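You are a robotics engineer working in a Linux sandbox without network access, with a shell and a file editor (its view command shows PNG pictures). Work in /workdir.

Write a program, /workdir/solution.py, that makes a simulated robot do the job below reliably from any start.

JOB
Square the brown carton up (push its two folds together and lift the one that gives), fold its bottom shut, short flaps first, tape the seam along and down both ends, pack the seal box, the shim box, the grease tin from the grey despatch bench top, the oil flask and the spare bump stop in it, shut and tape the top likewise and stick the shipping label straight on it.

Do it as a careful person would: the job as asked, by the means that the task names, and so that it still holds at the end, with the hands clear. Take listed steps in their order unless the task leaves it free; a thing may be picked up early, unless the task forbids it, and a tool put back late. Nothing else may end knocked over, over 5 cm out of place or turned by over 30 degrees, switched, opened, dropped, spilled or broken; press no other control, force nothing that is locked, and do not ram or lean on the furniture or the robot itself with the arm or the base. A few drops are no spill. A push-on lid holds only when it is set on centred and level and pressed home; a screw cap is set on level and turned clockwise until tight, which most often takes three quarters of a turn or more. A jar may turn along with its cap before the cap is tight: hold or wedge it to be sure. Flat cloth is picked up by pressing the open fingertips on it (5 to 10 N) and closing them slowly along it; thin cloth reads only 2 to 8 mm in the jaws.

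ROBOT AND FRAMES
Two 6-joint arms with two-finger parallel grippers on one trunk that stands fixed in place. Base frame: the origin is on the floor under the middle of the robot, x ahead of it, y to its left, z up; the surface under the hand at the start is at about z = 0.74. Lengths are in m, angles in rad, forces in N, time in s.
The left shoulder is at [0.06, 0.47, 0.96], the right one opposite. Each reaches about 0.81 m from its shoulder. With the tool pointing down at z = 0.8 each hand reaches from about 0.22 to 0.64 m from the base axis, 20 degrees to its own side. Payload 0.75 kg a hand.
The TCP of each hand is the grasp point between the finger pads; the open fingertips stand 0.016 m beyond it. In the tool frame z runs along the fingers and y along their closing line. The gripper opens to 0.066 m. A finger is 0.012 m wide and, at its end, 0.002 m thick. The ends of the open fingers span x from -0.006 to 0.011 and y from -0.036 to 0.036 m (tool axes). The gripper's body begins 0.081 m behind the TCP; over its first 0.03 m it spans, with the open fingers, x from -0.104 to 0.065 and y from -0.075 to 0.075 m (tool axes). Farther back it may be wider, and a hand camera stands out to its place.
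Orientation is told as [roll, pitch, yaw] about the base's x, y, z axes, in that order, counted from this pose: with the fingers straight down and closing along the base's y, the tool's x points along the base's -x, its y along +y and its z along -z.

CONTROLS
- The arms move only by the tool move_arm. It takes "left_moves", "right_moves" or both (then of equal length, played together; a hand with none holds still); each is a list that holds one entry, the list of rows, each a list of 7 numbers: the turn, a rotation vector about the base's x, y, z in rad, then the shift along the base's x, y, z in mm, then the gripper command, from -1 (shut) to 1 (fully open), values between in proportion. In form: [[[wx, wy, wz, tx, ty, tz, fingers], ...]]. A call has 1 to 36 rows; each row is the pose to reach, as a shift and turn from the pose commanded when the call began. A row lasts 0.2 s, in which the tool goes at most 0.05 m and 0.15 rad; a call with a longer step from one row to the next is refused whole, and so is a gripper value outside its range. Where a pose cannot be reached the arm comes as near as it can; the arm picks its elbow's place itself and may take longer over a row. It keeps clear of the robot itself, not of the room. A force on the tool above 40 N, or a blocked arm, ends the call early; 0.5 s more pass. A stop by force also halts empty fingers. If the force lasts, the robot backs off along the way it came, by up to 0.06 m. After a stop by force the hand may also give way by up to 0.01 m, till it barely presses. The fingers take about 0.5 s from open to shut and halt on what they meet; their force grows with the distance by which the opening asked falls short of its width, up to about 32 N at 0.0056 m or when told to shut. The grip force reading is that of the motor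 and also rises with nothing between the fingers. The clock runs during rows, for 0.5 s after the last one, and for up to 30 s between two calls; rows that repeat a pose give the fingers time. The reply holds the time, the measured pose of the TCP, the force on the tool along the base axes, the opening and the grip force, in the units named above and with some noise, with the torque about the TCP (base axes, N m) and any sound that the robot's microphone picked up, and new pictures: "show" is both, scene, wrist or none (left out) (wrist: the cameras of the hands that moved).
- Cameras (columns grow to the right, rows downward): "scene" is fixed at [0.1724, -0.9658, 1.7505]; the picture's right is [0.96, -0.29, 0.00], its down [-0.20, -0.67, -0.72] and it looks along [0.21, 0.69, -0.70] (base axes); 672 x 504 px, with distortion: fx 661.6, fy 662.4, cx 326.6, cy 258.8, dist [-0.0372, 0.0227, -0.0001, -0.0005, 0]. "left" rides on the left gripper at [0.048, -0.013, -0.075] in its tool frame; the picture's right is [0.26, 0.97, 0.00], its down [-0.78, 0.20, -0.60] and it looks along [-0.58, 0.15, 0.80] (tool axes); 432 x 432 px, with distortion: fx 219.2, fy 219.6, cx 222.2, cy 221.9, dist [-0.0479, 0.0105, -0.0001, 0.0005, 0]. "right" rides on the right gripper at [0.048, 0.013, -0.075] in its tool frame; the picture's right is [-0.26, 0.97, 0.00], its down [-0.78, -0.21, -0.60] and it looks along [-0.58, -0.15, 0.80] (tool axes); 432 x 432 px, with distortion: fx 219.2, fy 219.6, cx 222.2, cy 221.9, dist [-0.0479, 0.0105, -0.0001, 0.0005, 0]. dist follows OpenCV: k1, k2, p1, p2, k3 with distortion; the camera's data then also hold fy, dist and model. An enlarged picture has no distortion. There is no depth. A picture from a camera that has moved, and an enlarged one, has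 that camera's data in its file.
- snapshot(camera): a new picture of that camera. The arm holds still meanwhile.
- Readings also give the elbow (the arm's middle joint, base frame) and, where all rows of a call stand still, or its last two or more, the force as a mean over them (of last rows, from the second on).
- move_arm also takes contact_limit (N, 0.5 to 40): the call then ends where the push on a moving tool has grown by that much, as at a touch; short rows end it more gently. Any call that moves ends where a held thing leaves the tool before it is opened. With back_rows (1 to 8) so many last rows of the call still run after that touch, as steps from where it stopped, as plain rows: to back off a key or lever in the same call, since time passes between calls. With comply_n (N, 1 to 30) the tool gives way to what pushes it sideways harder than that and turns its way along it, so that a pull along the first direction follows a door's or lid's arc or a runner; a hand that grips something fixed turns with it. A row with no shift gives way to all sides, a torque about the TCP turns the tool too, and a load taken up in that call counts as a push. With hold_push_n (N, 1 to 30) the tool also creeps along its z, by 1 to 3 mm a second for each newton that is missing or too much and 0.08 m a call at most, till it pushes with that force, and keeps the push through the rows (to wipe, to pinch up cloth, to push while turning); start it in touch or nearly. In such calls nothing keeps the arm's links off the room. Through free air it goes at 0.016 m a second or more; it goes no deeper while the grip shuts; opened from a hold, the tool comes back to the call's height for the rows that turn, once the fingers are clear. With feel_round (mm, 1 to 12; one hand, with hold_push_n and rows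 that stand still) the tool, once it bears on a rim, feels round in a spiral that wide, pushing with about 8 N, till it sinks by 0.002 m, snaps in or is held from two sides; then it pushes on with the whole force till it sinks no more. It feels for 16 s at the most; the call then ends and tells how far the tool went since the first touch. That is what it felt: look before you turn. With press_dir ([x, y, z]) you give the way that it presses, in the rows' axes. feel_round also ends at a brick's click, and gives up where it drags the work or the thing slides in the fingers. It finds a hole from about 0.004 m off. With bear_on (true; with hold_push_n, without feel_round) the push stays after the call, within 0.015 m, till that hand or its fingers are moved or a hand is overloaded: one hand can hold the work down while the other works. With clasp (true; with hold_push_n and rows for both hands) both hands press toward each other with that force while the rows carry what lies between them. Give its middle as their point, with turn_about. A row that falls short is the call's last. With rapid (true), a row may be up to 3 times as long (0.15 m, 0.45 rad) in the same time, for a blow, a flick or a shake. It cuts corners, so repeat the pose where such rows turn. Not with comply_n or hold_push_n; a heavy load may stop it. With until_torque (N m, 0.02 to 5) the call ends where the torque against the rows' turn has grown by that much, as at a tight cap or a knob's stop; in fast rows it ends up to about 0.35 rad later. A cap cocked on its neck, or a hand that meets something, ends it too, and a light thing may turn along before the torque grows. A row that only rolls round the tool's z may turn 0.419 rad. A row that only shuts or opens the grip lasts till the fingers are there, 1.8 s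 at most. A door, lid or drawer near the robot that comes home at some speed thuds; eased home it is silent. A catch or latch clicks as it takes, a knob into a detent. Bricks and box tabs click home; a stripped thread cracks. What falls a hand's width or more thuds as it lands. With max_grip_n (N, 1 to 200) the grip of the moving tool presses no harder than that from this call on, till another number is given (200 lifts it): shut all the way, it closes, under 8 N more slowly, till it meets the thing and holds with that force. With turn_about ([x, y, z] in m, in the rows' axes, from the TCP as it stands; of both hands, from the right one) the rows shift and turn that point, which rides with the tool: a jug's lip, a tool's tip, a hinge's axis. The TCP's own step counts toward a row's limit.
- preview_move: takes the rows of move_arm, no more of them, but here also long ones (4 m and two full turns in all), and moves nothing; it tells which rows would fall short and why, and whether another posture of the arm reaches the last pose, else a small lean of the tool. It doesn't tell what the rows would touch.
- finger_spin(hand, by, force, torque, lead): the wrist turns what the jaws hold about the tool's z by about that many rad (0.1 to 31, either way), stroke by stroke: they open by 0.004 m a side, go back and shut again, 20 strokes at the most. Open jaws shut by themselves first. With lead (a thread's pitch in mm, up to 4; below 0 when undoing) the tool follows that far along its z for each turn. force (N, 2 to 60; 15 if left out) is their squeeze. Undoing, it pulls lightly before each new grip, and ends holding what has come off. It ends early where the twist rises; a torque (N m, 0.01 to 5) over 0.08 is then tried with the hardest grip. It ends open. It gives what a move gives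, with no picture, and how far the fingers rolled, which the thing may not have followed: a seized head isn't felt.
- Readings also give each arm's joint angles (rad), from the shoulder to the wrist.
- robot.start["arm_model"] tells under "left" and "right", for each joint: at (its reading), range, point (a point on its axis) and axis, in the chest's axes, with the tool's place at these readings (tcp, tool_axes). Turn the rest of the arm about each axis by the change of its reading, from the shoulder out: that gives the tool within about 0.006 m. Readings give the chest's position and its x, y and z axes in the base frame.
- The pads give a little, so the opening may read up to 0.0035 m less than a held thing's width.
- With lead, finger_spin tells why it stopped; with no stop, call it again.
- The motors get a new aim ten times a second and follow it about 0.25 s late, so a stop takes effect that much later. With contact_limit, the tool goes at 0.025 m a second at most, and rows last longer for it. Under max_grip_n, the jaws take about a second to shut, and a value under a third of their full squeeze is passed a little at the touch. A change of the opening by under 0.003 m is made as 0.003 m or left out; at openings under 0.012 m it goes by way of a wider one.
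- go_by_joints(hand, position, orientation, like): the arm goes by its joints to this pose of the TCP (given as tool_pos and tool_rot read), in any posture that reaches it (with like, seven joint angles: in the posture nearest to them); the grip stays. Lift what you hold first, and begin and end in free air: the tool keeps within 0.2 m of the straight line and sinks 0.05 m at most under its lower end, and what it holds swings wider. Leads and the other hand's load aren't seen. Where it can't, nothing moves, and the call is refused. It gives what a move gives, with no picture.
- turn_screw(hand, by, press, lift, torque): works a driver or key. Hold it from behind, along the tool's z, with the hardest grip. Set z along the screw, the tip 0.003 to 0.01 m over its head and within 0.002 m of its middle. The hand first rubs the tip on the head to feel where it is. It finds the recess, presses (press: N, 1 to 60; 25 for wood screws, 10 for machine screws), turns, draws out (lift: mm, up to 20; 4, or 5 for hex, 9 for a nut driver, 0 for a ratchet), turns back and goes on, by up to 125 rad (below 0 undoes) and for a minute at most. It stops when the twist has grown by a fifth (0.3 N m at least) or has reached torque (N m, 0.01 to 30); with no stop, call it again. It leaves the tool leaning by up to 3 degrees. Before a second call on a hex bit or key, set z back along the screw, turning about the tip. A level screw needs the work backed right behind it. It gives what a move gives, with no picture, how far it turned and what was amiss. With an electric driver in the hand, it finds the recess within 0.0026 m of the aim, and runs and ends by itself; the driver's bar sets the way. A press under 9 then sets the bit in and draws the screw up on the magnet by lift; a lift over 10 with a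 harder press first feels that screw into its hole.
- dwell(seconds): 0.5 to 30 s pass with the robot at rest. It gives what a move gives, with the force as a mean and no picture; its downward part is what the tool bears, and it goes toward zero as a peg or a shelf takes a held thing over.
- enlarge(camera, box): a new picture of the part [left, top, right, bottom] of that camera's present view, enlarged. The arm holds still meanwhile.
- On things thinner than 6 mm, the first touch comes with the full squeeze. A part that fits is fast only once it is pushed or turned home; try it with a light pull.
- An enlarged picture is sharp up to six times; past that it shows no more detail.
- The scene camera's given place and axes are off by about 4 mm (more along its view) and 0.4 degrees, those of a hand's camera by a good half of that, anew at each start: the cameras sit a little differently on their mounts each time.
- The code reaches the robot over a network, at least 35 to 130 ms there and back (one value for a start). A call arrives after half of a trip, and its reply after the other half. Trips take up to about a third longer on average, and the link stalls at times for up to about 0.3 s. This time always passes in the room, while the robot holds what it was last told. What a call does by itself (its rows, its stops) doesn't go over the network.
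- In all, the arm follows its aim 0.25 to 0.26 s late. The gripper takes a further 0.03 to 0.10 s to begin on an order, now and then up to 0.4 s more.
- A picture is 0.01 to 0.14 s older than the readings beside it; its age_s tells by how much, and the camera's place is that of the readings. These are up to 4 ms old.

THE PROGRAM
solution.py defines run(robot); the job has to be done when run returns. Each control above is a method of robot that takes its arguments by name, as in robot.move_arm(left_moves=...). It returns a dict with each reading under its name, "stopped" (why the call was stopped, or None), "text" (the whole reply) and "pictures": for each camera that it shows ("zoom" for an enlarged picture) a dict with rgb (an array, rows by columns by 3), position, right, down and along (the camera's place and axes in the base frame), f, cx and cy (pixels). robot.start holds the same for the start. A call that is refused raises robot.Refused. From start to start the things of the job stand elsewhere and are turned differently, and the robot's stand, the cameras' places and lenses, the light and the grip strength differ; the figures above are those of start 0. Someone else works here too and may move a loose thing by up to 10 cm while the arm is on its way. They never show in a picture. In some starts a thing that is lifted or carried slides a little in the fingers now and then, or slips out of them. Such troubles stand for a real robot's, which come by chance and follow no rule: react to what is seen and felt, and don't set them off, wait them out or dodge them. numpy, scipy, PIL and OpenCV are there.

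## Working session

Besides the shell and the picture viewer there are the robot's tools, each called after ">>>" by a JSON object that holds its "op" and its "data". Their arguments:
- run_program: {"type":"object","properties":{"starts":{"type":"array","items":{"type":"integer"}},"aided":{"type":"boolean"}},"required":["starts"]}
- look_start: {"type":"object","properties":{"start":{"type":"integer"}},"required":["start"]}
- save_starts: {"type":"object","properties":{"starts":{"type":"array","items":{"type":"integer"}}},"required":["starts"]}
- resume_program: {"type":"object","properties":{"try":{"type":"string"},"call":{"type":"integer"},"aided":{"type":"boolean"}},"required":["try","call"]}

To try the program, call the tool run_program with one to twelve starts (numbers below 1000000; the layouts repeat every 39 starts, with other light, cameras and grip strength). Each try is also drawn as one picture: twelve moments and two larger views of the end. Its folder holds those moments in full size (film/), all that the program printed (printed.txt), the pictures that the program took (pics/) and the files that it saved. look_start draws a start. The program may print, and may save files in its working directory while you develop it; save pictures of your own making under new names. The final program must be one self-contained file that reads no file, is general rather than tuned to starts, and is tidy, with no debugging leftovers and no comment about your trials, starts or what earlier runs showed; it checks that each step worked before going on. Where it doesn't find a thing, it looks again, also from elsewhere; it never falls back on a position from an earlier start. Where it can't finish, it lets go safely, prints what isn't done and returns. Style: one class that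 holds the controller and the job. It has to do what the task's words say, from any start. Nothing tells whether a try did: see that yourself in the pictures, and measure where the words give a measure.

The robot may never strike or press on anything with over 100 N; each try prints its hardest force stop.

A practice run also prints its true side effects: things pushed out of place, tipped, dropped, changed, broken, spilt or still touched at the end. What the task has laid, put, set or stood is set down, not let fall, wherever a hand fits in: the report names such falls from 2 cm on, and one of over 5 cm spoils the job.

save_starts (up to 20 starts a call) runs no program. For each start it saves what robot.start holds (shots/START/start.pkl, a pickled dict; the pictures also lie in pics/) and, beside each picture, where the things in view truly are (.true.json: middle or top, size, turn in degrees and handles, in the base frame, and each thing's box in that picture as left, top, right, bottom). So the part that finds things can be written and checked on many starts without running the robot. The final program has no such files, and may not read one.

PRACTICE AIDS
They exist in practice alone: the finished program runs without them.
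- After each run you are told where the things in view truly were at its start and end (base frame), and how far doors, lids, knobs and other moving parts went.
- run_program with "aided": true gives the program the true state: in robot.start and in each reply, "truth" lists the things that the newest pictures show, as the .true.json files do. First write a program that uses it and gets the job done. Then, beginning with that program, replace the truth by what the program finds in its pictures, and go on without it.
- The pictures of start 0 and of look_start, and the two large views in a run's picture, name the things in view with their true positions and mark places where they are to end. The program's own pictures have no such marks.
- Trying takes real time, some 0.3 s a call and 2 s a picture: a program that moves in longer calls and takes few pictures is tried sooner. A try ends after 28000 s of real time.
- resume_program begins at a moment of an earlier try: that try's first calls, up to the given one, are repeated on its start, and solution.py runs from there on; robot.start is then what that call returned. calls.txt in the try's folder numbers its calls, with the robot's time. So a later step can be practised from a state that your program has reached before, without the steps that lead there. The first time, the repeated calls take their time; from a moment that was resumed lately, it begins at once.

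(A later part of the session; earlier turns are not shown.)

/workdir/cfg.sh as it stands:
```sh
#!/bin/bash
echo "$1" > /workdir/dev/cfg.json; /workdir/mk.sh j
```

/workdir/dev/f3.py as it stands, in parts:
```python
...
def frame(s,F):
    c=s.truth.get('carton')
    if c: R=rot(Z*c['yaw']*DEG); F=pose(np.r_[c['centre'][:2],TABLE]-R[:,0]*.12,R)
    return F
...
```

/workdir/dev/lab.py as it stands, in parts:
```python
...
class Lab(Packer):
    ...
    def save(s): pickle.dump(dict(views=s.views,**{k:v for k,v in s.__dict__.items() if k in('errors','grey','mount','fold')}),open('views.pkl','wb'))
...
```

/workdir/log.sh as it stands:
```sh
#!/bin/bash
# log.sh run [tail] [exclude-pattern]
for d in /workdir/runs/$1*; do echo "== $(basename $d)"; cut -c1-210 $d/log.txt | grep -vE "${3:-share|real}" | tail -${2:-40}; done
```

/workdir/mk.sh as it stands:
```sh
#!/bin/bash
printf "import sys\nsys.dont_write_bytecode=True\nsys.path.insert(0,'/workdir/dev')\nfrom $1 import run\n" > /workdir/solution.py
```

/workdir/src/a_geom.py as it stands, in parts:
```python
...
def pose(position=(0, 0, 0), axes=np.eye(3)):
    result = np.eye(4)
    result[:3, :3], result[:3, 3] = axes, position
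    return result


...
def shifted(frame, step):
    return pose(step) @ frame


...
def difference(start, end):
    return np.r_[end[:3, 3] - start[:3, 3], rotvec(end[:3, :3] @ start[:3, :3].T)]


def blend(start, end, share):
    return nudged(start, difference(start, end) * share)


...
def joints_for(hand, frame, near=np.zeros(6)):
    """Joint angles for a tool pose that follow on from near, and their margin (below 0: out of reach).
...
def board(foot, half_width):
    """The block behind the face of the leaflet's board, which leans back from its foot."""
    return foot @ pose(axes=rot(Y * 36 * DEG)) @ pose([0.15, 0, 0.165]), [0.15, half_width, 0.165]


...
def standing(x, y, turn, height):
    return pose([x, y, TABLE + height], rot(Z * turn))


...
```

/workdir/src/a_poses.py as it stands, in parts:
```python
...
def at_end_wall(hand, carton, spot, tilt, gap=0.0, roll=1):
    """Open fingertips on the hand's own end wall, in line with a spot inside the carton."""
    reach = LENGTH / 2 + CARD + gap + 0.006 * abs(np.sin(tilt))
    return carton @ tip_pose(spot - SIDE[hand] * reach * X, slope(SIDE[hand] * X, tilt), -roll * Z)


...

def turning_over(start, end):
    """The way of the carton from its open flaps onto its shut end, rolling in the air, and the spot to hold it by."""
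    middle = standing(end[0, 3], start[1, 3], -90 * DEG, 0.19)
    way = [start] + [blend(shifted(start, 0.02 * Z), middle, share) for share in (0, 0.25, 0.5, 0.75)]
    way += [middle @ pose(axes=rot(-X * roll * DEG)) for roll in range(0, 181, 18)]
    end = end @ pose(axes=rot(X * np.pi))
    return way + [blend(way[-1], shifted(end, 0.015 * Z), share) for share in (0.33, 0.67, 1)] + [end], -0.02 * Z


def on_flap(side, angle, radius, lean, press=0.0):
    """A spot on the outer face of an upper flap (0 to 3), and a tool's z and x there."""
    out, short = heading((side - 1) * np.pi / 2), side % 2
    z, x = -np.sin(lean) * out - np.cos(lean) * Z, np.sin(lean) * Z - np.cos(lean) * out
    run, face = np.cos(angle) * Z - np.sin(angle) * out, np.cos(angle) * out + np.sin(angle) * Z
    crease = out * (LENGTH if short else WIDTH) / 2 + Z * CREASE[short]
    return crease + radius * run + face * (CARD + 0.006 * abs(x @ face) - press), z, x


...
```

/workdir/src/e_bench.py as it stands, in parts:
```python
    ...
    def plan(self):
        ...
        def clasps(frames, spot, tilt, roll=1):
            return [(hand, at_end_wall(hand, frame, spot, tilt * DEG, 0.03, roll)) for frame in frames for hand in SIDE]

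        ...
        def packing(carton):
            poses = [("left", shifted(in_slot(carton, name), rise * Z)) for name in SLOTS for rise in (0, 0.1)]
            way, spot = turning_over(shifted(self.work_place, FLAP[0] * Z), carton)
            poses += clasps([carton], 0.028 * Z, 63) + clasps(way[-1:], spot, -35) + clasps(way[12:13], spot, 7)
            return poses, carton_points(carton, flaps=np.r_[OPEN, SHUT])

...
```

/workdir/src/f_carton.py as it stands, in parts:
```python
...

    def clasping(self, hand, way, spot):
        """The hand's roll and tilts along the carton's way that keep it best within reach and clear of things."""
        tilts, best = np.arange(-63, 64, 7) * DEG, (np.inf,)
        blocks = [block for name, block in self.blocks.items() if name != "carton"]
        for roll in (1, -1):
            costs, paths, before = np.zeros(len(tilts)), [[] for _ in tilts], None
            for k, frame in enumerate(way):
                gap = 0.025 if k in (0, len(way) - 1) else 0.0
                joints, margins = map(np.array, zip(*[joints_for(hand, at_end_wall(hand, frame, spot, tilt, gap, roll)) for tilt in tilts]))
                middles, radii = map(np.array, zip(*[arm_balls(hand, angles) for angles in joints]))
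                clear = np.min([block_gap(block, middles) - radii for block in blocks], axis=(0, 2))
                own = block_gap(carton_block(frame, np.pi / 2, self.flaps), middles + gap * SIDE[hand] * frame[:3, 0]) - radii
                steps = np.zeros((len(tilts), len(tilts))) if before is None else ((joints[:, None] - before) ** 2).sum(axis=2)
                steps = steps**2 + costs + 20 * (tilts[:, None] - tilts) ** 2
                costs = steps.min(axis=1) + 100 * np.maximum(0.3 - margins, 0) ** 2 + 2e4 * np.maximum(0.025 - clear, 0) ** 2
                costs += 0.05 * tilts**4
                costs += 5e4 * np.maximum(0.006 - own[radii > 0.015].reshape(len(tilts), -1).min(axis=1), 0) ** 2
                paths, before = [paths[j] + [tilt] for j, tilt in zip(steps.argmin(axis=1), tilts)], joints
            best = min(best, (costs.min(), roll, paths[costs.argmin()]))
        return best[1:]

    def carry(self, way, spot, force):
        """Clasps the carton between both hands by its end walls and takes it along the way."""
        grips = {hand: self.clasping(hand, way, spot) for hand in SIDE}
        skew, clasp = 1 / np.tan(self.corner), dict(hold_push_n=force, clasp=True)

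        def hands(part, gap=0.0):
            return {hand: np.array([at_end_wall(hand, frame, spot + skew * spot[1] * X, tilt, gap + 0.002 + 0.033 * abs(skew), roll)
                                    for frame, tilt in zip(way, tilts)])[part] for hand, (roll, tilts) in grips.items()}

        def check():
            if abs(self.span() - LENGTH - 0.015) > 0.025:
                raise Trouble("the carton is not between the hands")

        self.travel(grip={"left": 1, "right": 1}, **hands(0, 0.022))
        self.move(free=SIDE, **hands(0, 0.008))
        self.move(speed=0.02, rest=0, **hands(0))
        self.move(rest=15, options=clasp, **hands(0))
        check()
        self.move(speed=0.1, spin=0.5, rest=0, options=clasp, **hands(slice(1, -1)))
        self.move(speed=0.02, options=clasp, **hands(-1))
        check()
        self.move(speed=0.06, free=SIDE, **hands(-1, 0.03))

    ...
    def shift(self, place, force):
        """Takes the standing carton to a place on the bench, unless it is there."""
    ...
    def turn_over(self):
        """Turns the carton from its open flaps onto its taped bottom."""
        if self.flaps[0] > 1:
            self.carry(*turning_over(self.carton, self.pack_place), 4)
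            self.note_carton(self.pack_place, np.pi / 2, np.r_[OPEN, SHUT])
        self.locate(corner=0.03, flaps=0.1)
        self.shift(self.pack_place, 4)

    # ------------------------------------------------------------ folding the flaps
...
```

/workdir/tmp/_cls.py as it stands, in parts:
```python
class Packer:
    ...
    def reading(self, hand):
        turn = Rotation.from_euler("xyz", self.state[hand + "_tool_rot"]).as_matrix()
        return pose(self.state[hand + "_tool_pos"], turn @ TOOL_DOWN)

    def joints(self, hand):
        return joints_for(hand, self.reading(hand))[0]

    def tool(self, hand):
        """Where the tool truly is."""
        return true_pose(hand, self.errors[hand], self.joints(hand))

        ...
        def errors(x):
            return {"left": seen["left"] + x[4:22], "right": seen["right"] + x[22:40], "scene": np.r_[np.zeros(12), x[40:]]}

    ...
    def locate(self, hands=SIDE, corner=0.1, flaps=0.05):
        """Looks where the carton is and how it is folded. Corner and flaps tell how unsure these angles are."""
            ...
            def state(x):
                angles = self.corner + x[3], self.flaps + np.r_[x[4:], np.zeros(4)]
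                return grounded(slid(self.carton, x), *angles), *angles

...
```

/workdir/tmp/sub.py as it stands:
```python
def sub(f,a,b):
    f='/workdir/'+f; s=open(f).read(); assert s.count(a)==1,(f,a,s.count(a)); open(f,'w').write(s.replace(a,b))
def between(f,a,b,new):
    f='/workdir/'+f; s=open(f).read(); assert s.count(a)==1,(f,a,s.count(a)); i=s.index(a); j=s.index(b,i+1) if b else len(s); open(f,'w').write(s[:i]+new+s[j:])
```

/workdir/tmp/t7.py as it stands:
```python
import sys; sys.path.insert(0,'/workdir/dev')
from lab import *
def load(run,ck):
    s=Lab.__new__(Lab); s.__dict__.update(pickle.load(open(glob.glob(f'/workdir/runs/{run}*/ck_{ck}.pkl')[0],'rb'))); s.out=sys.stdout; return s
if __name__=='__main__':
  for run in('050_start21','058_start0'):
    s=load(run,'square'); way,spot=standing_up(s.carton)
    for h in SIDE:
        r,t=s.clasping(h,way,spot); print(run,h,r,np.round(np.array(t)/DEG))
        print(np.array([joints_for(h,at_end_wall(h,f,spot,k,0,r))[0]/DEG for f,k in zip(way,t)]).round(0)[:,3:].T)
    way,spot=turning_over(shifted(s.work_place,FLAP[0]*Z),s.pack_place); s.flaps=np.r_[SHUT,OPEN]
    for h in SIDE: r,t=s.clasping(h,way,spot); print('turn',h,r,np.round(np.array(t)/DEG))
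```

```bash
cd /workdir; cat > tmp/e.py <<'E'
import sys; sys.path.insert(0,'tmp')
from sub import *
between('src/a_poses.py','def turning_over','def on_flap','''def turning_over(start, end, sense):
    """The way of the carton from its open flaps onto its shut end, rolling in the air, and the spot to hold it by."""
    middle = shifted(end, (TABLE + 0.185 - end[2, 3]) * Z)
    way = [start, shifted(start, 0.02 * Z)] + [middle @ pose(axes=rot(sense * X * roll * DEG)) for roll in range(0, 181, 18)]
    end = end @ pose(axes=rot(X * np.pi))
    return way + [blend(way[-1], shifted(end, 0.015 * Z), share) for share in (0.33, 0.67, 1)] + [end], -0.02 * Z


''')
sub('src/f_carton.py','''    def clasping(self, hand, way, spot):
        """The hand's roll and tilts along the carton's way that keep it best within reach and clear of things."""
        tilts, best = np.arange(-63, 64, 7) * DEG, (np.inf,)
''','''    def clasping(self, hand, way, spot):
        """The cost, roll and tilts along the carton's way that keep the hand best within reach and clear of things.

        The fingertips grip card well only when they meet it nearly square on, so a lift allows less tilt than a slide.
        """
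        steepest = 28 if np.ptp([frame[2, 3] for frame in way]) > 0.01 else 63
        tilts, best = np.linspace(-steepest, steepest, 17) * DEG, (np.inf,)
''')
sub('src/f_carton.py','        return best[1:]\n\n    def carry','        return best\n\n    def carry')
sub('src/f_carton.py','grips = {hand: self.clasping(hand, way, spot) for hand in SIDE}','grips = {hand: self.clasping(hand, way, spot)[1:] for hand in SIDE}')
sub('src/f_carton.py','''        if self.flaps[0] > 1:
            self.carry(*turning_over(self.carton, self.pack_place), 4)
''','''        if self.flaps[0] > 1:
            self.locate(corner=0.03, flaps=0.02)
            self.shift(self.pack_place, 4)
            ways = [turning_over(self.carton, self.pack_place, sense) for sense in (1, -1)]
            self.carry(*min(ways, key=lambda way: sum(self.clasping(hand, *way)[0] for hand in SIDE)), 6)
''')
sub('src/e_bench.py','''            way, spot = turning_over(shifted(self.work_place, FLAP[0] * Z), carton)
            poses += clasps([carton], 0.028 * Z, 63) + clasps(way[-1:], spot, -35) + clasps(way[12:13], spot, 7)
''','''            way, spot = turning_over(carton, carton, 1)
            poses += clasps([carton], 0.028 * Z, 63) + clasps(way[-1:], spot, -25, -1) + clasps(way[7:8], spot, 0, -1)
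''')
E
python3 tmp/e.py; cat > tmp/t8.py <<'E'
from t7 import *
s=load('065_start0','return1')
for x,y,hd in((.346,-.03,-83),(.35,-.05,-75),(.35,-.05,-90),(.35,-.13,-75),(.35,-.13,-90),(.46,-.05,-75),(.46,-.05,-90),(.40,-.2,-90)):
  P=standing(x,y,hd*DEG,ON_END); st=shifted(P,(ON_FLAPS-ON_END)*Z)
  if x>.38: s.blocks['board']=board(pose([x+.2,-.15,TABLE]),.215); s.blocks.pop('label',0)
  for sgn in(1,-1):
    way,spot=turning_over(st,P,sgn)
    for h in SIDE:
      c,r,t=s.clasping(h,way,spot); J=[joints_for(h,at_end_wall(h,f,spot,k,0,r)) for f,k in zip(way,t)]
      print(x,y,hd,sgn,h[0],f'{c:.1f}',r,np.round(np.array(t)/DEG).astype(int),f'm{min(j[1] for j in J):.2f}',(np.array([J[0][0][3:],J[-1][0][3:]])/DEG).round().astype(int).ravel())
E
cd tmp; python3 t8.py
```

```text
0.346 -0.03 -83 1 l 1.4 -1 [ 18  18  14  10   7   4   0   0  -4  -7 -10 -14 -18 -21 -24 -28 -28] m0.29 [ 124   59   18  121   48 -158]
0.346 -0.03 -83 1 r 0.8 -1 [ 14  10   7   7   4   4   0   0   0  -4  -7 -10 -14 -14 -14 -18 -18] m0.31 [  94   73   26   94   69 -157]
0.346 -0.03 -83 -1 l 2.9 1 [ 21  18  18  14  10   7   4   0  -4  -7 -10 -14 -18 -21 -24 -28 -28] m0.30 [ 122   54 -158  122   49   21]
0.346 -0.03 -83 -1 r 1.2 1 [  7   7   7   4   4   4   4   4   0  -4  -7 -10 -14 -18 -21 -24 -28] m0.30 [  97   79 -158   88   59   31]
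0.35 -0.05 -75 1 l 5.3 -1 [ 24  18  14  10   7   4   0  -4  -7 -10 -14 -18 -21 -24 -28 -28 -28] m0.16 [ 140   45   17  142   44 -166]
0.35 -0.05 -75 1 r 0.7 -1 [ 14  10   7   4   4   4   4   4   0  -4  -7 -10 -14 -14 -14 -14 -14] m0.40 [  82   78   33   83   78 -152]
0.35 -0.05 -75 -1 l 24.2 1 [ 28  24  21  18  14  10   7   4   0  -4  -7 -10 -14 -18 -21 -28 -28] m0.29 [ 137   39 -158  143   45   14]
0.35 -0.05 -75 -1 r 0.9 1 [-10 -10 -10 -10 -10 -10 -10 -10 -10 -10 -10 -10 -14 -18 -21 -24 -28] m0.31 [  93  100 -157   75   66   36]
0.35 -0.05 -90 1 l 0.8 -1 [ 14  10   7   7   4   0   0   0   0  -4  -7 -10 -14 -14 -18 -21 -21] m0.33 [ 114   64   24  113   57 -156]
0.35 -0.05 -90 1 r 1.0 -1 [ 14  10   7   7   7   4   0   0   0  -4  -7 -10 -14 -18 -21 -24 -28] m0.34 [ 101   71   20   97   57 -155]
0.35 -0.05 -90 -1 l 1.5 1 [ 14  14  14  10   7   4   4   0  -4  -7 -10 -14 -18 -21 -24 -28 -28] m0.34 [ 114   63 -156  107   49   30]
0.35 -0.05 -90 -1 r 1.5 1 [ 18  18  18  14  10   7   7   4   0  -4  -7 -10 -14 -18 -21 -24 -28] m0.31 [  99   67 -157   97   57   24]
0.35 -0.13 -75 1 l 3.4 -1 [ 21  14  10   7   4   0   0  -4  -7 -10 -14 -18 -21 -24 -28 -28 -28] m0.21 [ 150   42   15  148   35 -163]
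0.35 -0.13 -75 1 r 0.7 -1 [ 14  10   7   4   4   4   4   4   4   0  -4  -7 -10 -10 -10 -14 -14] m0.35 [  72   84   29   73   83 -155]
0.35 -0.13 -75 -1 l 13.7 1 [ 28  24  21  18  14  10   7   7   7   4   0  -4  -7 -14 -21 -28 -28] m0.30 [ 143   30 -156  149   36   16]
0.35 -0.13 -75 -1 r 1.1 1 [  0   0   0   0   0   0   0   0   0  -4  -7 -10 -14 -18 -21 -24 -28] m0.33 [  78   95 -156   67   71   32]
0.35 -0.13 -90 1 l 0.7 -1 [ 14  10   7   7   4   0   0   0   0  -4  -7 -10 -14 -14 -14 -14 -14] m0.33 [ 121   56   28  123   58 -156]
0.35 -0.13 -90 1 r 1.0 -1 [ 14  10   7   7   7   4   4   0   0  -4  -7 -10 -14 -18 -21 -24 -28] m0.30 [  87   76   18   84   62 -158]
0.35 -0.13 -90 -1 l 1.3 1 [  7   7   7   4   4   4   4   4   0  -4  -7 -10 -14 -18 -21 -24 -28] m0.33 [ 125   64 -156  110   42   38]
0.35 -0.13 -90 -1 r 1.5 1 [ 18  18  18  14  10   7   7   4   0  -4  -7 -10 -14 -18 -21 -24 -28] m0.29 [  85   73 -158   84   62   22]
0.46 -0.05 -75 1 l 0.8 -1 [ 14  10   7   7   4   0   0   0   0  -4  -7 -10 -14 -14 -14 -18 -21] m0.32 [ 127   56   23  125   50 -155]
0.46 -0.05 -75 1 r 0.8 -1 [ 14  10   7   4   4   4   4   4   4   4   0  -4  -7 -10 -14 -18 -18] m0.28 [  77   84   49   75   80 -133]
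0.46 -0.05 -75 -1 l 1.4 1 [ 14  14  14  10   7   4   4   4   0  -4  -7 -10 -14 -18 -21 -24 -28] m0.33 [ 127   56 -156  119   41   32]
0.46 -0.05 -75 -1 r 1.3 1 [  7   7   7   4   0   0   0   0   0  -4  -7 -10 -14 -18 -21 -24 -28] m0.28 [  82   88 -133   67   74   52]
0.46 -0.05 -90 1 l 1.2 -1 [ 24  21  18  14  10   7   4   0   0  -4  -7 -10 -14 -14 -18 -21 -24] m0.45 [  90   55   51   93   55 -134]
0.46 -0.05 -90 1 r 0.7 -1 [ 14  10   7   7   4   0   0   0   0  -4  -7 -10 -14 -14 -14 -14 -14] m0.42 [  92   72   36   93   72 -148]
0.46 -0.05 -90 -1 l 16.7 1 [ -4  -4  -4  -4  -4  -4  -4  -4  -4  -7 -10 -14 -18 -21 -24 -28 -28] m0.31 [ 112   80 -149   89   52   49]
0.46 -0.05 -90 -1 r 0.9 1 [-10 -10 -10 -10 -10 -10 -10 -10 -10 -10 -10 -10 -14 -18 -21 -24 -28] m0.28 [ 105   94 -155   83   60   42]
0.4 -0.2 -90 1 l 0.7 -1 [ 14  10   7   7   4   0   0   0   0  -4  -7 -10 -14 -14 -14 -14 -14] m0.29 [ 114   49   42  116   50 -142]
0.4 -0.2 -90 1 r 4.4 -1 [ 28  24  21  18  14  10   7   4   0  -4  -7 -10 -14 -14 -14 -14 -14] m0.27 [  68   71   35   75   81 -159]
0.4 -0.2 -90 -1 l 1.2 1 [  0   0   0   0   0   0   0   0   0  -4  -7 -10 -14 -18 -21 -24 -28] m0.27 [ 126   63 -148   97   38   57]
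0.4 -0.2 -90 -1 r 68.7 1 [  4   4   4   4   4   4   0  -4  -7 -10 -14 -18 -21 -24 -28 -14 -10] m0.27 [  78   91 -159   76   84   18]
```

```bash
cd /workdir; cat > tmp/e.py <<'E'
import sys; sys.path.insert(0,'tmp')
from sub import *
sub('src/a_poses.py','def turning_over(start, end, sense):','def turning_over(start, end):')
sub('src/a_poses.py','rot(sense * X * roll * DEG)','rot(-X * roll * DEG)')
sub('src/f_carton.py','''            ways = [turning_over(self.carton, self.pack_place, sense) for sense in (1, -1)]
            self.carry(*min(ways, key=lambda way: sum(self.clasping(hand, *way)[0] for hand in SIDE)), 6)
''','''            self.carry(*turning_over(self.carton, self.pack_place), 6)
''')
sub('src/e_bench.py','turning_over(carton, carton, 1)','turning_over(carton, carton)')
E
python3 tmp/e.py; grep -n "rot(-X \* roll\|sense" src/*.py; cat > tmp/t9.py <<'E'
from t7 import *
s=load('065_start0','return1'); P=s.pack_place; way,spot=turning_over(shifted(P,.08*Z),P); print(way[6][:3,:3])
E
cd tmp; python3 t9.py
```

```text
src/a_poses.py:51:    way = [start, shifted(start, 0.02 * Z)] + [middle @ pose(axes=rot(-X * roll * DEG)) for roll in range(0, 181, 18)]
[[ 0.122  0.307  0.944]
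 [-0.993  0.038  0.116]
 [ 0.    -0.951  0.309]]
```

```bash
cd /workdir; sed -i 's/rot(-X \* roll \* DEG)) for roll in range(0, 181/rot(X * roll * DEG)) for roll in range(0, 181/' src/a_poses.py; grep -n "181" src/a_poses.py; ./cfg.sh '{"resume":["065_start0","return1"],"stop":"turn","fatal":true,"film":["carry"],"split":{"carry":3},"verbose":["turn"]}'
```

```text
51:    way = [start, shifted(start, 0.02 * Z)] + [middle @ pose(axes=rot(X * roll * DEG)) for roll in range(0, 181, 18)]
```

>>> {"op": "resume_program", "data": {"try": "065_start0", "call": 314, "aided": true}}

```text
start 0: the program ran to its end; ended at 538 s after 1 calls; force stops 1, the hardest at 40 N; side effects: none; picture: runs/066_start0/film.png
truly, at the start (base frame, m): brown carton middle [0.384, -0.157, 0.742], turned -57.0 degrees; seal box middle [0.587, 0.26, 0.756], turned -176.0 degrees; brown carton inside top [0.346, -0.181, 0.828], turned -57.0 degrees; shim box middle [0.296, 0.164, 0.751], turned -44.0 degrees; grease tin middle [0.374, 0.075, 0.753], turned -70.0 degrees; oil flask middle [0.383, 0.272, 0.755], turned -150.0 degrees; spare bump stop middle [0.506, 0.104, 0.76], turned -136.0 degrees; shipping label middle [0.638, 0.106, 0.815], turned -61.0 degrees; brown carton left wall middle [0.365, -0.128, 0.749], turned to 2.0 degrees (shut 90.0, open 0.0); brown carton left bottom flap middle [0.289, -0.176, 0.749], turned to 0.0 degrees (shut 90.0, open 0.0); brown carton front bottom flap middle [0.305, -0.208, 0.742], turned to 0.0 degrees (shut 90.0, open 0.0); brown carton left top flap middle [0.44, -0.079, 0.749], turned to 0.0 degrees (shut 90.0, open 0.0); brown carton front top flap middle [0.463, -0.107, 0.742], turned to 0.0 degrees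 (shut 90.0, open 0.0); brown carton back wall middle [0.475, -0.3, 0.752], turned to 178.0 degrees (shut 90.0, open 0.0); brown carton back bottom flap middle [0.396, -0.351, 0.752], turned to 0.0 degrees (shut 90.0, open 0.0); brown carton back top flap middle [0.554, -0.25, 0.752], turned to 0.0 degrees (shut 90.0, open 0.0)
truly, at the end (base frame, m): brown carton middle [0.282, -0.083, 0.876], turned -28.0 degrees; seal box middle [0.587, 0.26, 0.756], turned -176.0 degrees; brown carton inside top [0.322, -0.007, 0.921], turned -28.0 degrees; shim box middle [0.469, 0.244, 0.751], turned -28.0 degrees; oil flask middle [0.414, 0.345, 0.755], turned 158.0 degrees; spare bump stop middle [0.529, 0.364, 0.76], turned -122.0 degrees; shipping label middle [0.638, 0.106, 0.815], turned -61.0 degrees; brown carton back bottom flap middle [0.348, 0.029, 0.927], turned to 90.3 degrees (shut 90.0, open 0.0); brown carton right bottom flap middle [0.395, -0.044, 0.922], turned to 92.3 degrees (shut 90.0, open 0.0); brown carton back wall middle [0.369, 0.067, 0.876], turned to 92.1 degrees (shut 90.0, open 0.0); brown carton front bottom flap middle [0.302, -0.045, 0.927], turned to 89.9 degrees (shut 90.0, open 0.0); brown carton left bottom flap middle [0.255, 0.027, 0.922], turned to 92.3 degrees (shut 90.0, open 0.0); brown carton right wall middle [0.433, -0.065, 0.876], turned to 87.9 degrees (shut 90.0, open 0.0); red tape gun middle [0.557, -0.536, 0.769], turned 9.0 degrees; brown carton left wall middle [0.218, 0.049, 0.876], turned to 87.9 degrees (shut 90.0, open 0.0); brown carton back top flap middle [0.369, 0.067, 0.783], turned to 0.0 degrees (shut 90.0, open 0.0)
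truly, parts that move: brown carton left wall turns from 90 (shut) to 0 (open) degrees: 2 at the start, 2 to 87.9 on the way, 87.9 at the end; brown carton left bottom flap turns from 90 (shut) to 0 (open) degrees: 0 at the start, 0 to 151.5 on the way, 92.3 at the end; brown carton front bottom flap turns from 90 (shut) to 0 (open) degrees: 0 at the start, -1.5 to 89.9 on the way, 89.9 at the end; brown carton left top flap turns from 90 (shut) to 0 (open) degrees: 0 at the start, 0 to 0 on the way, -0 at the end; brown carton front top flap turns from 90 (shut) to 0 (open) degrees: 0 at the start, 0 to 1.2 on the way, 0.1 at the end; brown carton back wall turns from 90 (shut) to 0 (open) degrees: 178 at the start, 92.1 to 178 on the way, 92.1 at the end; brown carton back bottom flap turns from 90 (shut) to 0 (open) degrees: 0 at the start, -1.5 to 90.4 on the way, 90.3 at the end; brown carton back top flap turns from 90 (shut) to 0 (open) degrees: 0 at the start, -1.1 to 0.7 on the way, 0 at the end
```

```bash
cd /workdir; ./log.sh 066; cat runs/066_start0/printed.txt | head; wc -l runs/065_start0/calls.txt runs/066_start0/calls.txt; diff <(cut -c1-150 runs/065_start0/calls.txt) <(cut -c1-150 runs/066_start0/calls.txt) | head -40; tail -5 runs/065_start0/calls.txt | cut -c1-200
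```

```text
== 066_start0
[315 538] text ['stopped in row 8 (left hand): the force on the tool passed its limit at 40 N (the readings are from after the stop); the commanded pose is now the measured one']
[315 538] locate [ 0.381 -0.082] -37 err [ 56. -74.   1.  -9.] moved [0. 0. 0.] th 88/88 [90 90 90 90] [90 92 90 92  1  0  0  0]
[315 538] RECOVER a move was stopped (stopped in row 8 (left hand): the force on the tool passed its limit at 40 N (the readings are from after the stop); the commanded pose is now the measured one) ['locate', 
[315 538] L [0.404 0.025 1.053] e[0. 0. 0.] F[ 11 -11  10] o0.0659 R [ 0.505 -0.455  0.959] e[0. 0. 0.] F[1 0 5] o0.0456
  315 runs/065_start0/calls.txt
  315 runs/066_start0/calls.txt
  630 total
284,303c284,303
< 284 488.6 s move_arm
< 285 488.6 s enlarge
< 286 496.4 s move_arm
< 287 496.5 s enlarge
< 288 497.3 s move_arm
< 289 497.4 s enlarge
< 290 498.9 s move_arm
< 291 499.0 s enlarge
< 292 500.0 s move_arm
< 293 500.1 s enlarge
< 294 501.0 s move_arm
< 295 501.1 s enlarge
< 296 503.9 s move_arm
< 297 503.9 s enlarge
< 298 505.7 s move_arm
< 299 505.8 s enlarge
< 300 507.9 s move_arm
< 301 508.0 s enlarge
< 302 511.6 s move_arm
< 303 511.6 s enlarge
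---
> 284 488.4 s move_arm
> 285 488.4 s enlarge
> 286 496.2 s move_arm
> 287 496.3 s enlarge
> 288 497.1 s move_arm
> 289 497.1 s enlarge
> 290 498.7 s move_arm
> 291 498.8 s enlarge
> 292 499.8 s move_arm
> 293 499.9 s enlarge
> 294 500.8 s move_arm
> 295 500.9 s enlarge
> 296 503.7 s move_arm
> 297 503.7 s enlarge
> 298 505.5 s move_arm
> 299 505.6 s enlarge
> 300 507.7 s move_arm
> 301 507.8 s enlarge
311 530.8 s move_arm
312 532.8 s move_arm
313 534.5 s move_arm
314 535.6 s dwell
315 541.4 s move_arm
```

```bash
cd /workdir; ls runs/066_start0/film runs/066_start0/pics | tr '\n' ' '; sed -n 276,290p runs/066_start0/calls.txt; tail -3 runs/066_start0/calls.txt
```

```text
runs/066_start0/film: 00_339s.png 01_365s.png 02_385s.png 03_385s.png 04_407s.png 05_430s.png 06_453s.png 07_480s.png 08_506s.png 09_506s.png 10_533s.png 11_538s.png 276 475.0 s move_arm
277 475.0 s enlarge
278 480.1 s move_arm
279 480.1 s enlarge
280 482.3 s move_arm
281 482.3 s enlarge
282 486.5 s move_arm
283 486.6 s enlarge
284 488.4 s move_arm
285 488.4 s enlarge
286 496.2 s move_arm
287 496.3 s enlarge
288 497.1 s move_arm
289 497.1 s enlarge
290 498.7 s move_arm
313 534.5 s move_arm
314 535.6 s dwell
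315 537.7 s move_armls: cannot access 'runs/066_start0/pics': No such file or directory
```

View /workdir/runs/066_start0/film.png

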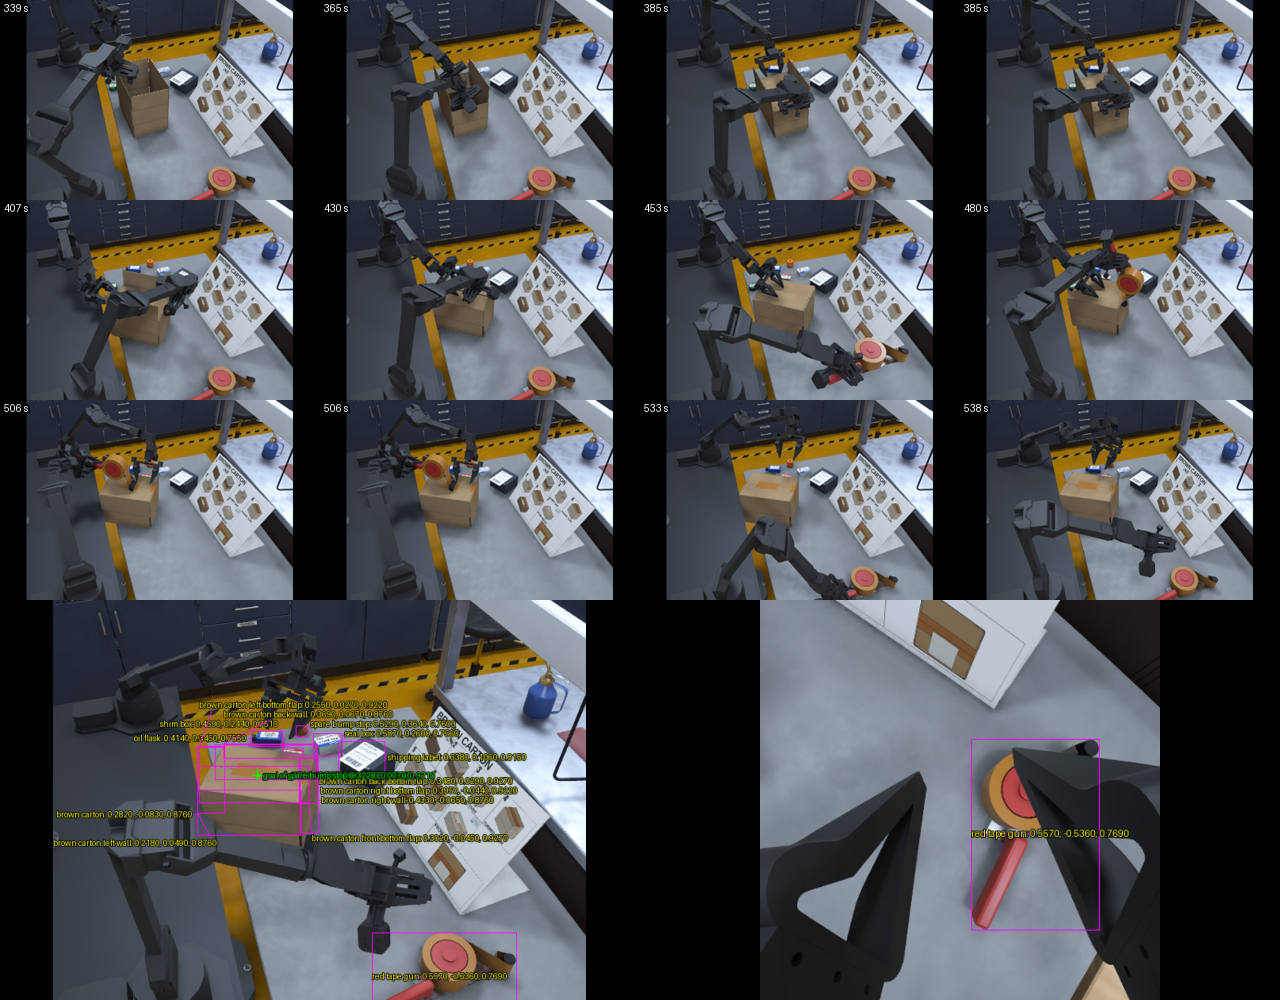

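```bash
cd /workdir; python3 - <<'E'
from PIL import Image
import glob
fs=[f'runs/066_start0/film/{n}.png' for n in('06_453s','07_480s','08_506s','10_533s')]
ims=[Image.open(f) for f in fs]; print(ims[0].size)
W=Image.new('RGB',(1344,1008))
for k,i in enumerate(ims):
    w,h=i.size; c=i.crop((int(w*.2),int(h*.1),int(w*.75),int(h*.65))).resize((672,504),Image.LANCZOS); W.paste(c,(k%2*672,k//2*504))
W.save('tmp/m1.png')
E
```

```text
(640, 400)
```

View /workdir/tmp/m1.png

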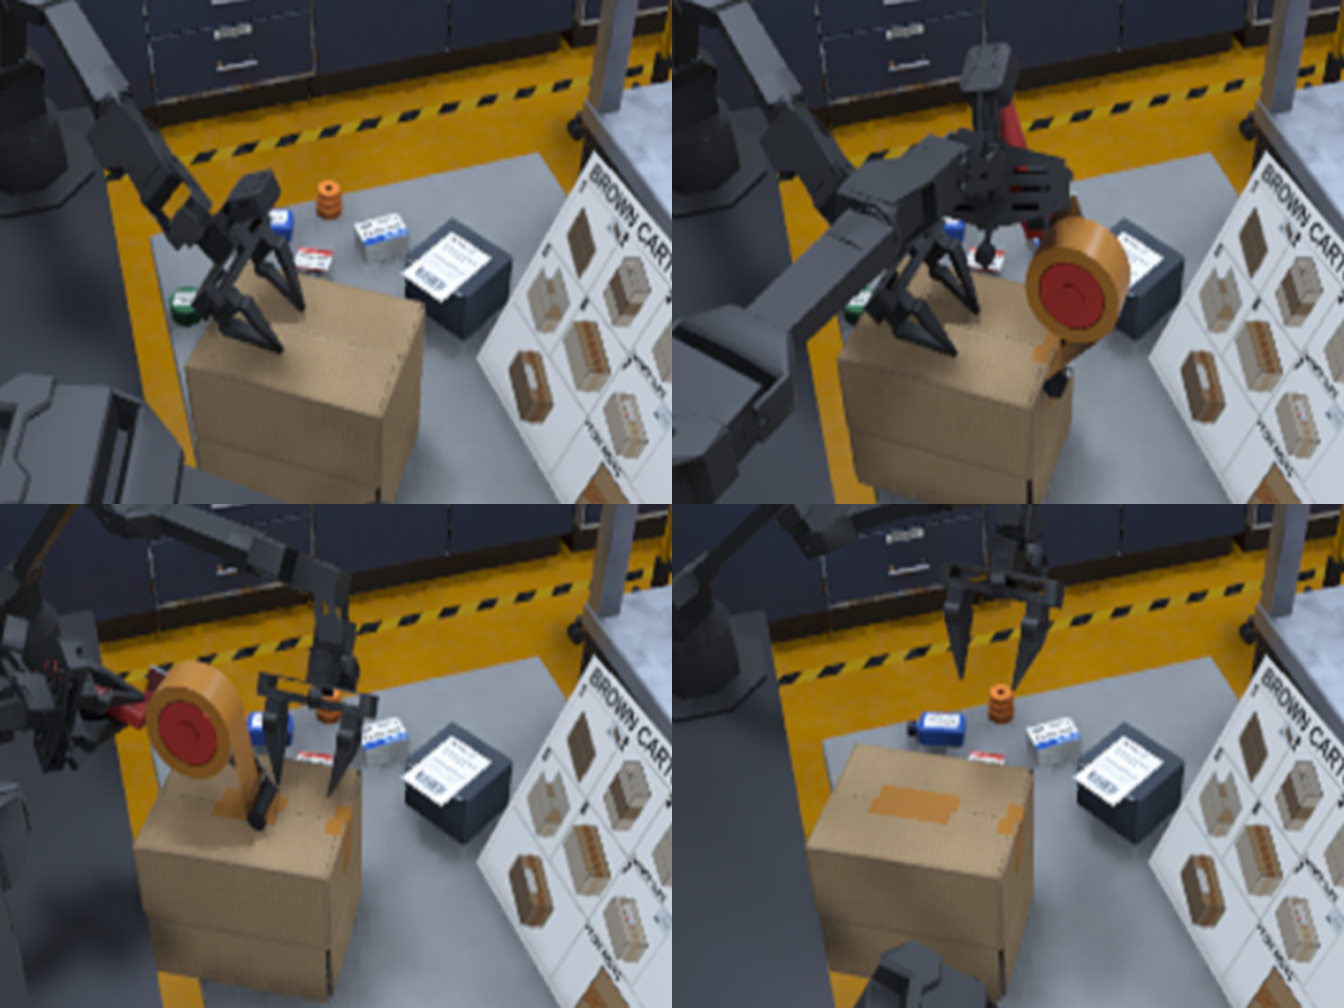

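```bash
cd /workdir/tmp; cat > t8.py <<'E'
from t7 import *
for ck in('sight1','bottom','return1'):
    s=load('065_start0',ck); print(ck,s.state['left_joint angles'],s.joints('left'),s.aim['left'],s.state['left_force'],s.state['left_ft_torque'])
    print('   cmd-read',difference(s.reading('left'),s.command['left']), 'goal-tool',difference(s.tool('left'),s.goal['left']), s.errors['left'][:6])
def call(name,**k):
    print(name,{a:np.round(np.array(b[0])[:9],2) for a,b in k.items()}); raise KeyboardInterrupt
s.call=call
old=s.play
def play(rows,grip,**o):
    print(np.array(rows['left'])[:10]); old(rows,grip,**o)
s.play=play
try: s.locate()
except KeyboardInterrupt: pass
E
python3 t8.py; tail -3 ../runs/066_start0/log.txt | cut -c1-400
```

```text
sight1 [1.182, 0.555, 0.0, 1.393, -0.853, 0.632, 1.051] [ 1.183  0.552  1.396 -0.856  0.632  1.054] [ 1.184  0.568  1.398 -0.846  0.644  1.058] [0.1, 0.1, 10.3] [-0.09, -0.01, 0.0]
   cmd-read [-0.002  0.001 -0.006  0.009  0.009  0.008] goal-tool [-0.001  0.003 -0.012  0.019  0.017  0.013] [-0.008 -0.006 -0.008  0.043 -0.074  0.027]
bottom [0.674, 0.946, 0.0, 0.251, 0.585, 1.923, 1.761] [0.674 0.941 0.257 0.584 1.921 1.76 ] [0.675 0.967 0.23  0.585 1.935 1.769] [5.7, -4.0, -1.0] [0.11, -0.02, 0.01]
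   cmd-read [-0.002  0.002  0.02  -0.025 -0.026 -0.001] goal-tool [ 0.005 -0.002 -0.007  0.015  0.022  0.009] [-0.008 -0.006 -0.008  0.043 -0.074  0.027]
return1 [0.674, 0.934, 0.0, 0.239, 0.586, 1.934, 1.77] [0.673 0.941 0.221 0.587 1.942 1.776] [0.675 0.967 0.23  0.585 1.935 1.769] [-3.8, 1.9, 0.7] [-0.05, -0.12, 0.13]
   cmd-read [-0.001 -0.     0.01  -0.02  -0.017 -0.004] goal-tool [ 0.006 -0.004 -0.017  0.021  0.031  0.007] [-0.008 -0.006 -0.008  0.043 -0.074  0.027]
[[0.686 0.937 0.268 0.566 1.915 1.704]
 [0.696 0.907 0.306 0.548 1.894 1.639]
 [0.707 0.876 0.344 0.529 1.874 1.574]
 [0.718 0.846 0.381 0.511 1.854 1.508]
 [0.729 0.816 0.419 0.492 1.834 1.443]
 [0.74  0.786 0.457 0.473 1.814 1.378]
 [0.75  0.755 0.495 0.455 1.794 1.313]
 [0.761 0.725 0.533 0.436 1.773 1.248]
 [0.772 0.695 0.571 0.418 1.753 1.183]
 [0.783 0.665 0.609 0.399 1.733 1.118]]
move_arm {'left_moves': array([[ -0.01,  -0.04,  -0.05,  -3.73,  -4.18,   0.54,   1.  ],
       [ -0.03,  -0.08,  -0.1 ,  -6.94,  -6.21,   5.23,   1.  ],
       [ -0.04,  -0.12,  -0.15, -10.31,  -7.93,   9.82,   1.  ],
       [ -0.06,  -0.16,  -0.2 , -13.81,  -9.37,  14.28,   1.  ],
       [ -0.07,  -0.21,  -0.26, -17.44, -10.5 ,  18.62,   1.  ],
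       [ -0.08,  -0.25,  -0.31, -21.19, -11.35,  22.83,   1.  ],
       [ -0.09,  -0.29,  -0.36, -25.06, -11.9 ,  26.92,   1.  ],
       [ -0.1 ,  -0.33,  -0.42, -29.02, -12.17,  30.88,   1.  ],
       [ -0.11,  -0.37,  -0.47, -33.08, -12.14,  34.71,   1.  ]]), 'right_moves': array([[ -0.06,  -0.01,   0.13,   4.25,  22.37,   8.75,   0.39],
       [ -0.12,  -0.03,   0.26,   6.8 ,  43.51,  17.34,   0.39],
       [ -0.18,  -0.04,   0.38,   7.93,  64.49,  25.78,   0.39],
       [ -0.24,  -0.06,   0.5 ,   7.71,  85.22,  34.04,   0.39],
       [ -0.3 ,  -0.08,   0.62,   6.19, 105.59,  42.15,   0.39],
       [ -0.36,  -0.11,   0.74,   3.42, 125.51,  50.09,   0.39],
       [ -0.42,  -0.13,   0.86,  -0.53, 144.89,  57.86,   0.39],
       [ -0.49,  -0.16,   0.98,  -5.58, 163.66,  65.47,   0.39],
       [ -0.55,  -0.19,   1.09, -11.65, 181.74,  72.94,   0.39]])}
[315 538] locate [ 0.381 -0.082] -37 err [ 56. -74.   1.  -9.] moved [0. 0. 0.] th 88/88 [90 90 90 90] [90 92 90 92  1  0  0  0]
[315 538] RECOVER a move was stopped (stopped in row 8 (left hand): the force on the tool passed its limit at 40 N (the readings are from after the stop); the commanded pose is now the measured one) ['locate', 'views_of', 'travel', 'swing', 'play']
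[315 538] L [0.404 0.025 1.053] e[0. 0. 0.] F[ 11 -11  10] o0.0659 R [ 0.505 -0.455  0.959] e[0. 0. 0.] F[1 0 5] o0.0456
```

```bash
cd /workdir; python3 - <<'E'
from PIL import Image
fs=[f'runs/065_start0/pics/{n}.png' for n in('305_left','306_scene','309_left','310_scene')]
W=Image.new('RGB',(1104+72,1008))
for k,f in enumerate(fs):
    i=Image.open(f)
    if k%2==0: i=i.resize((504,504))
    W.paste(i,(k%2*504,k//2*504))
W.save('tmp/m1.png')
E
```

```text
(no output)
```

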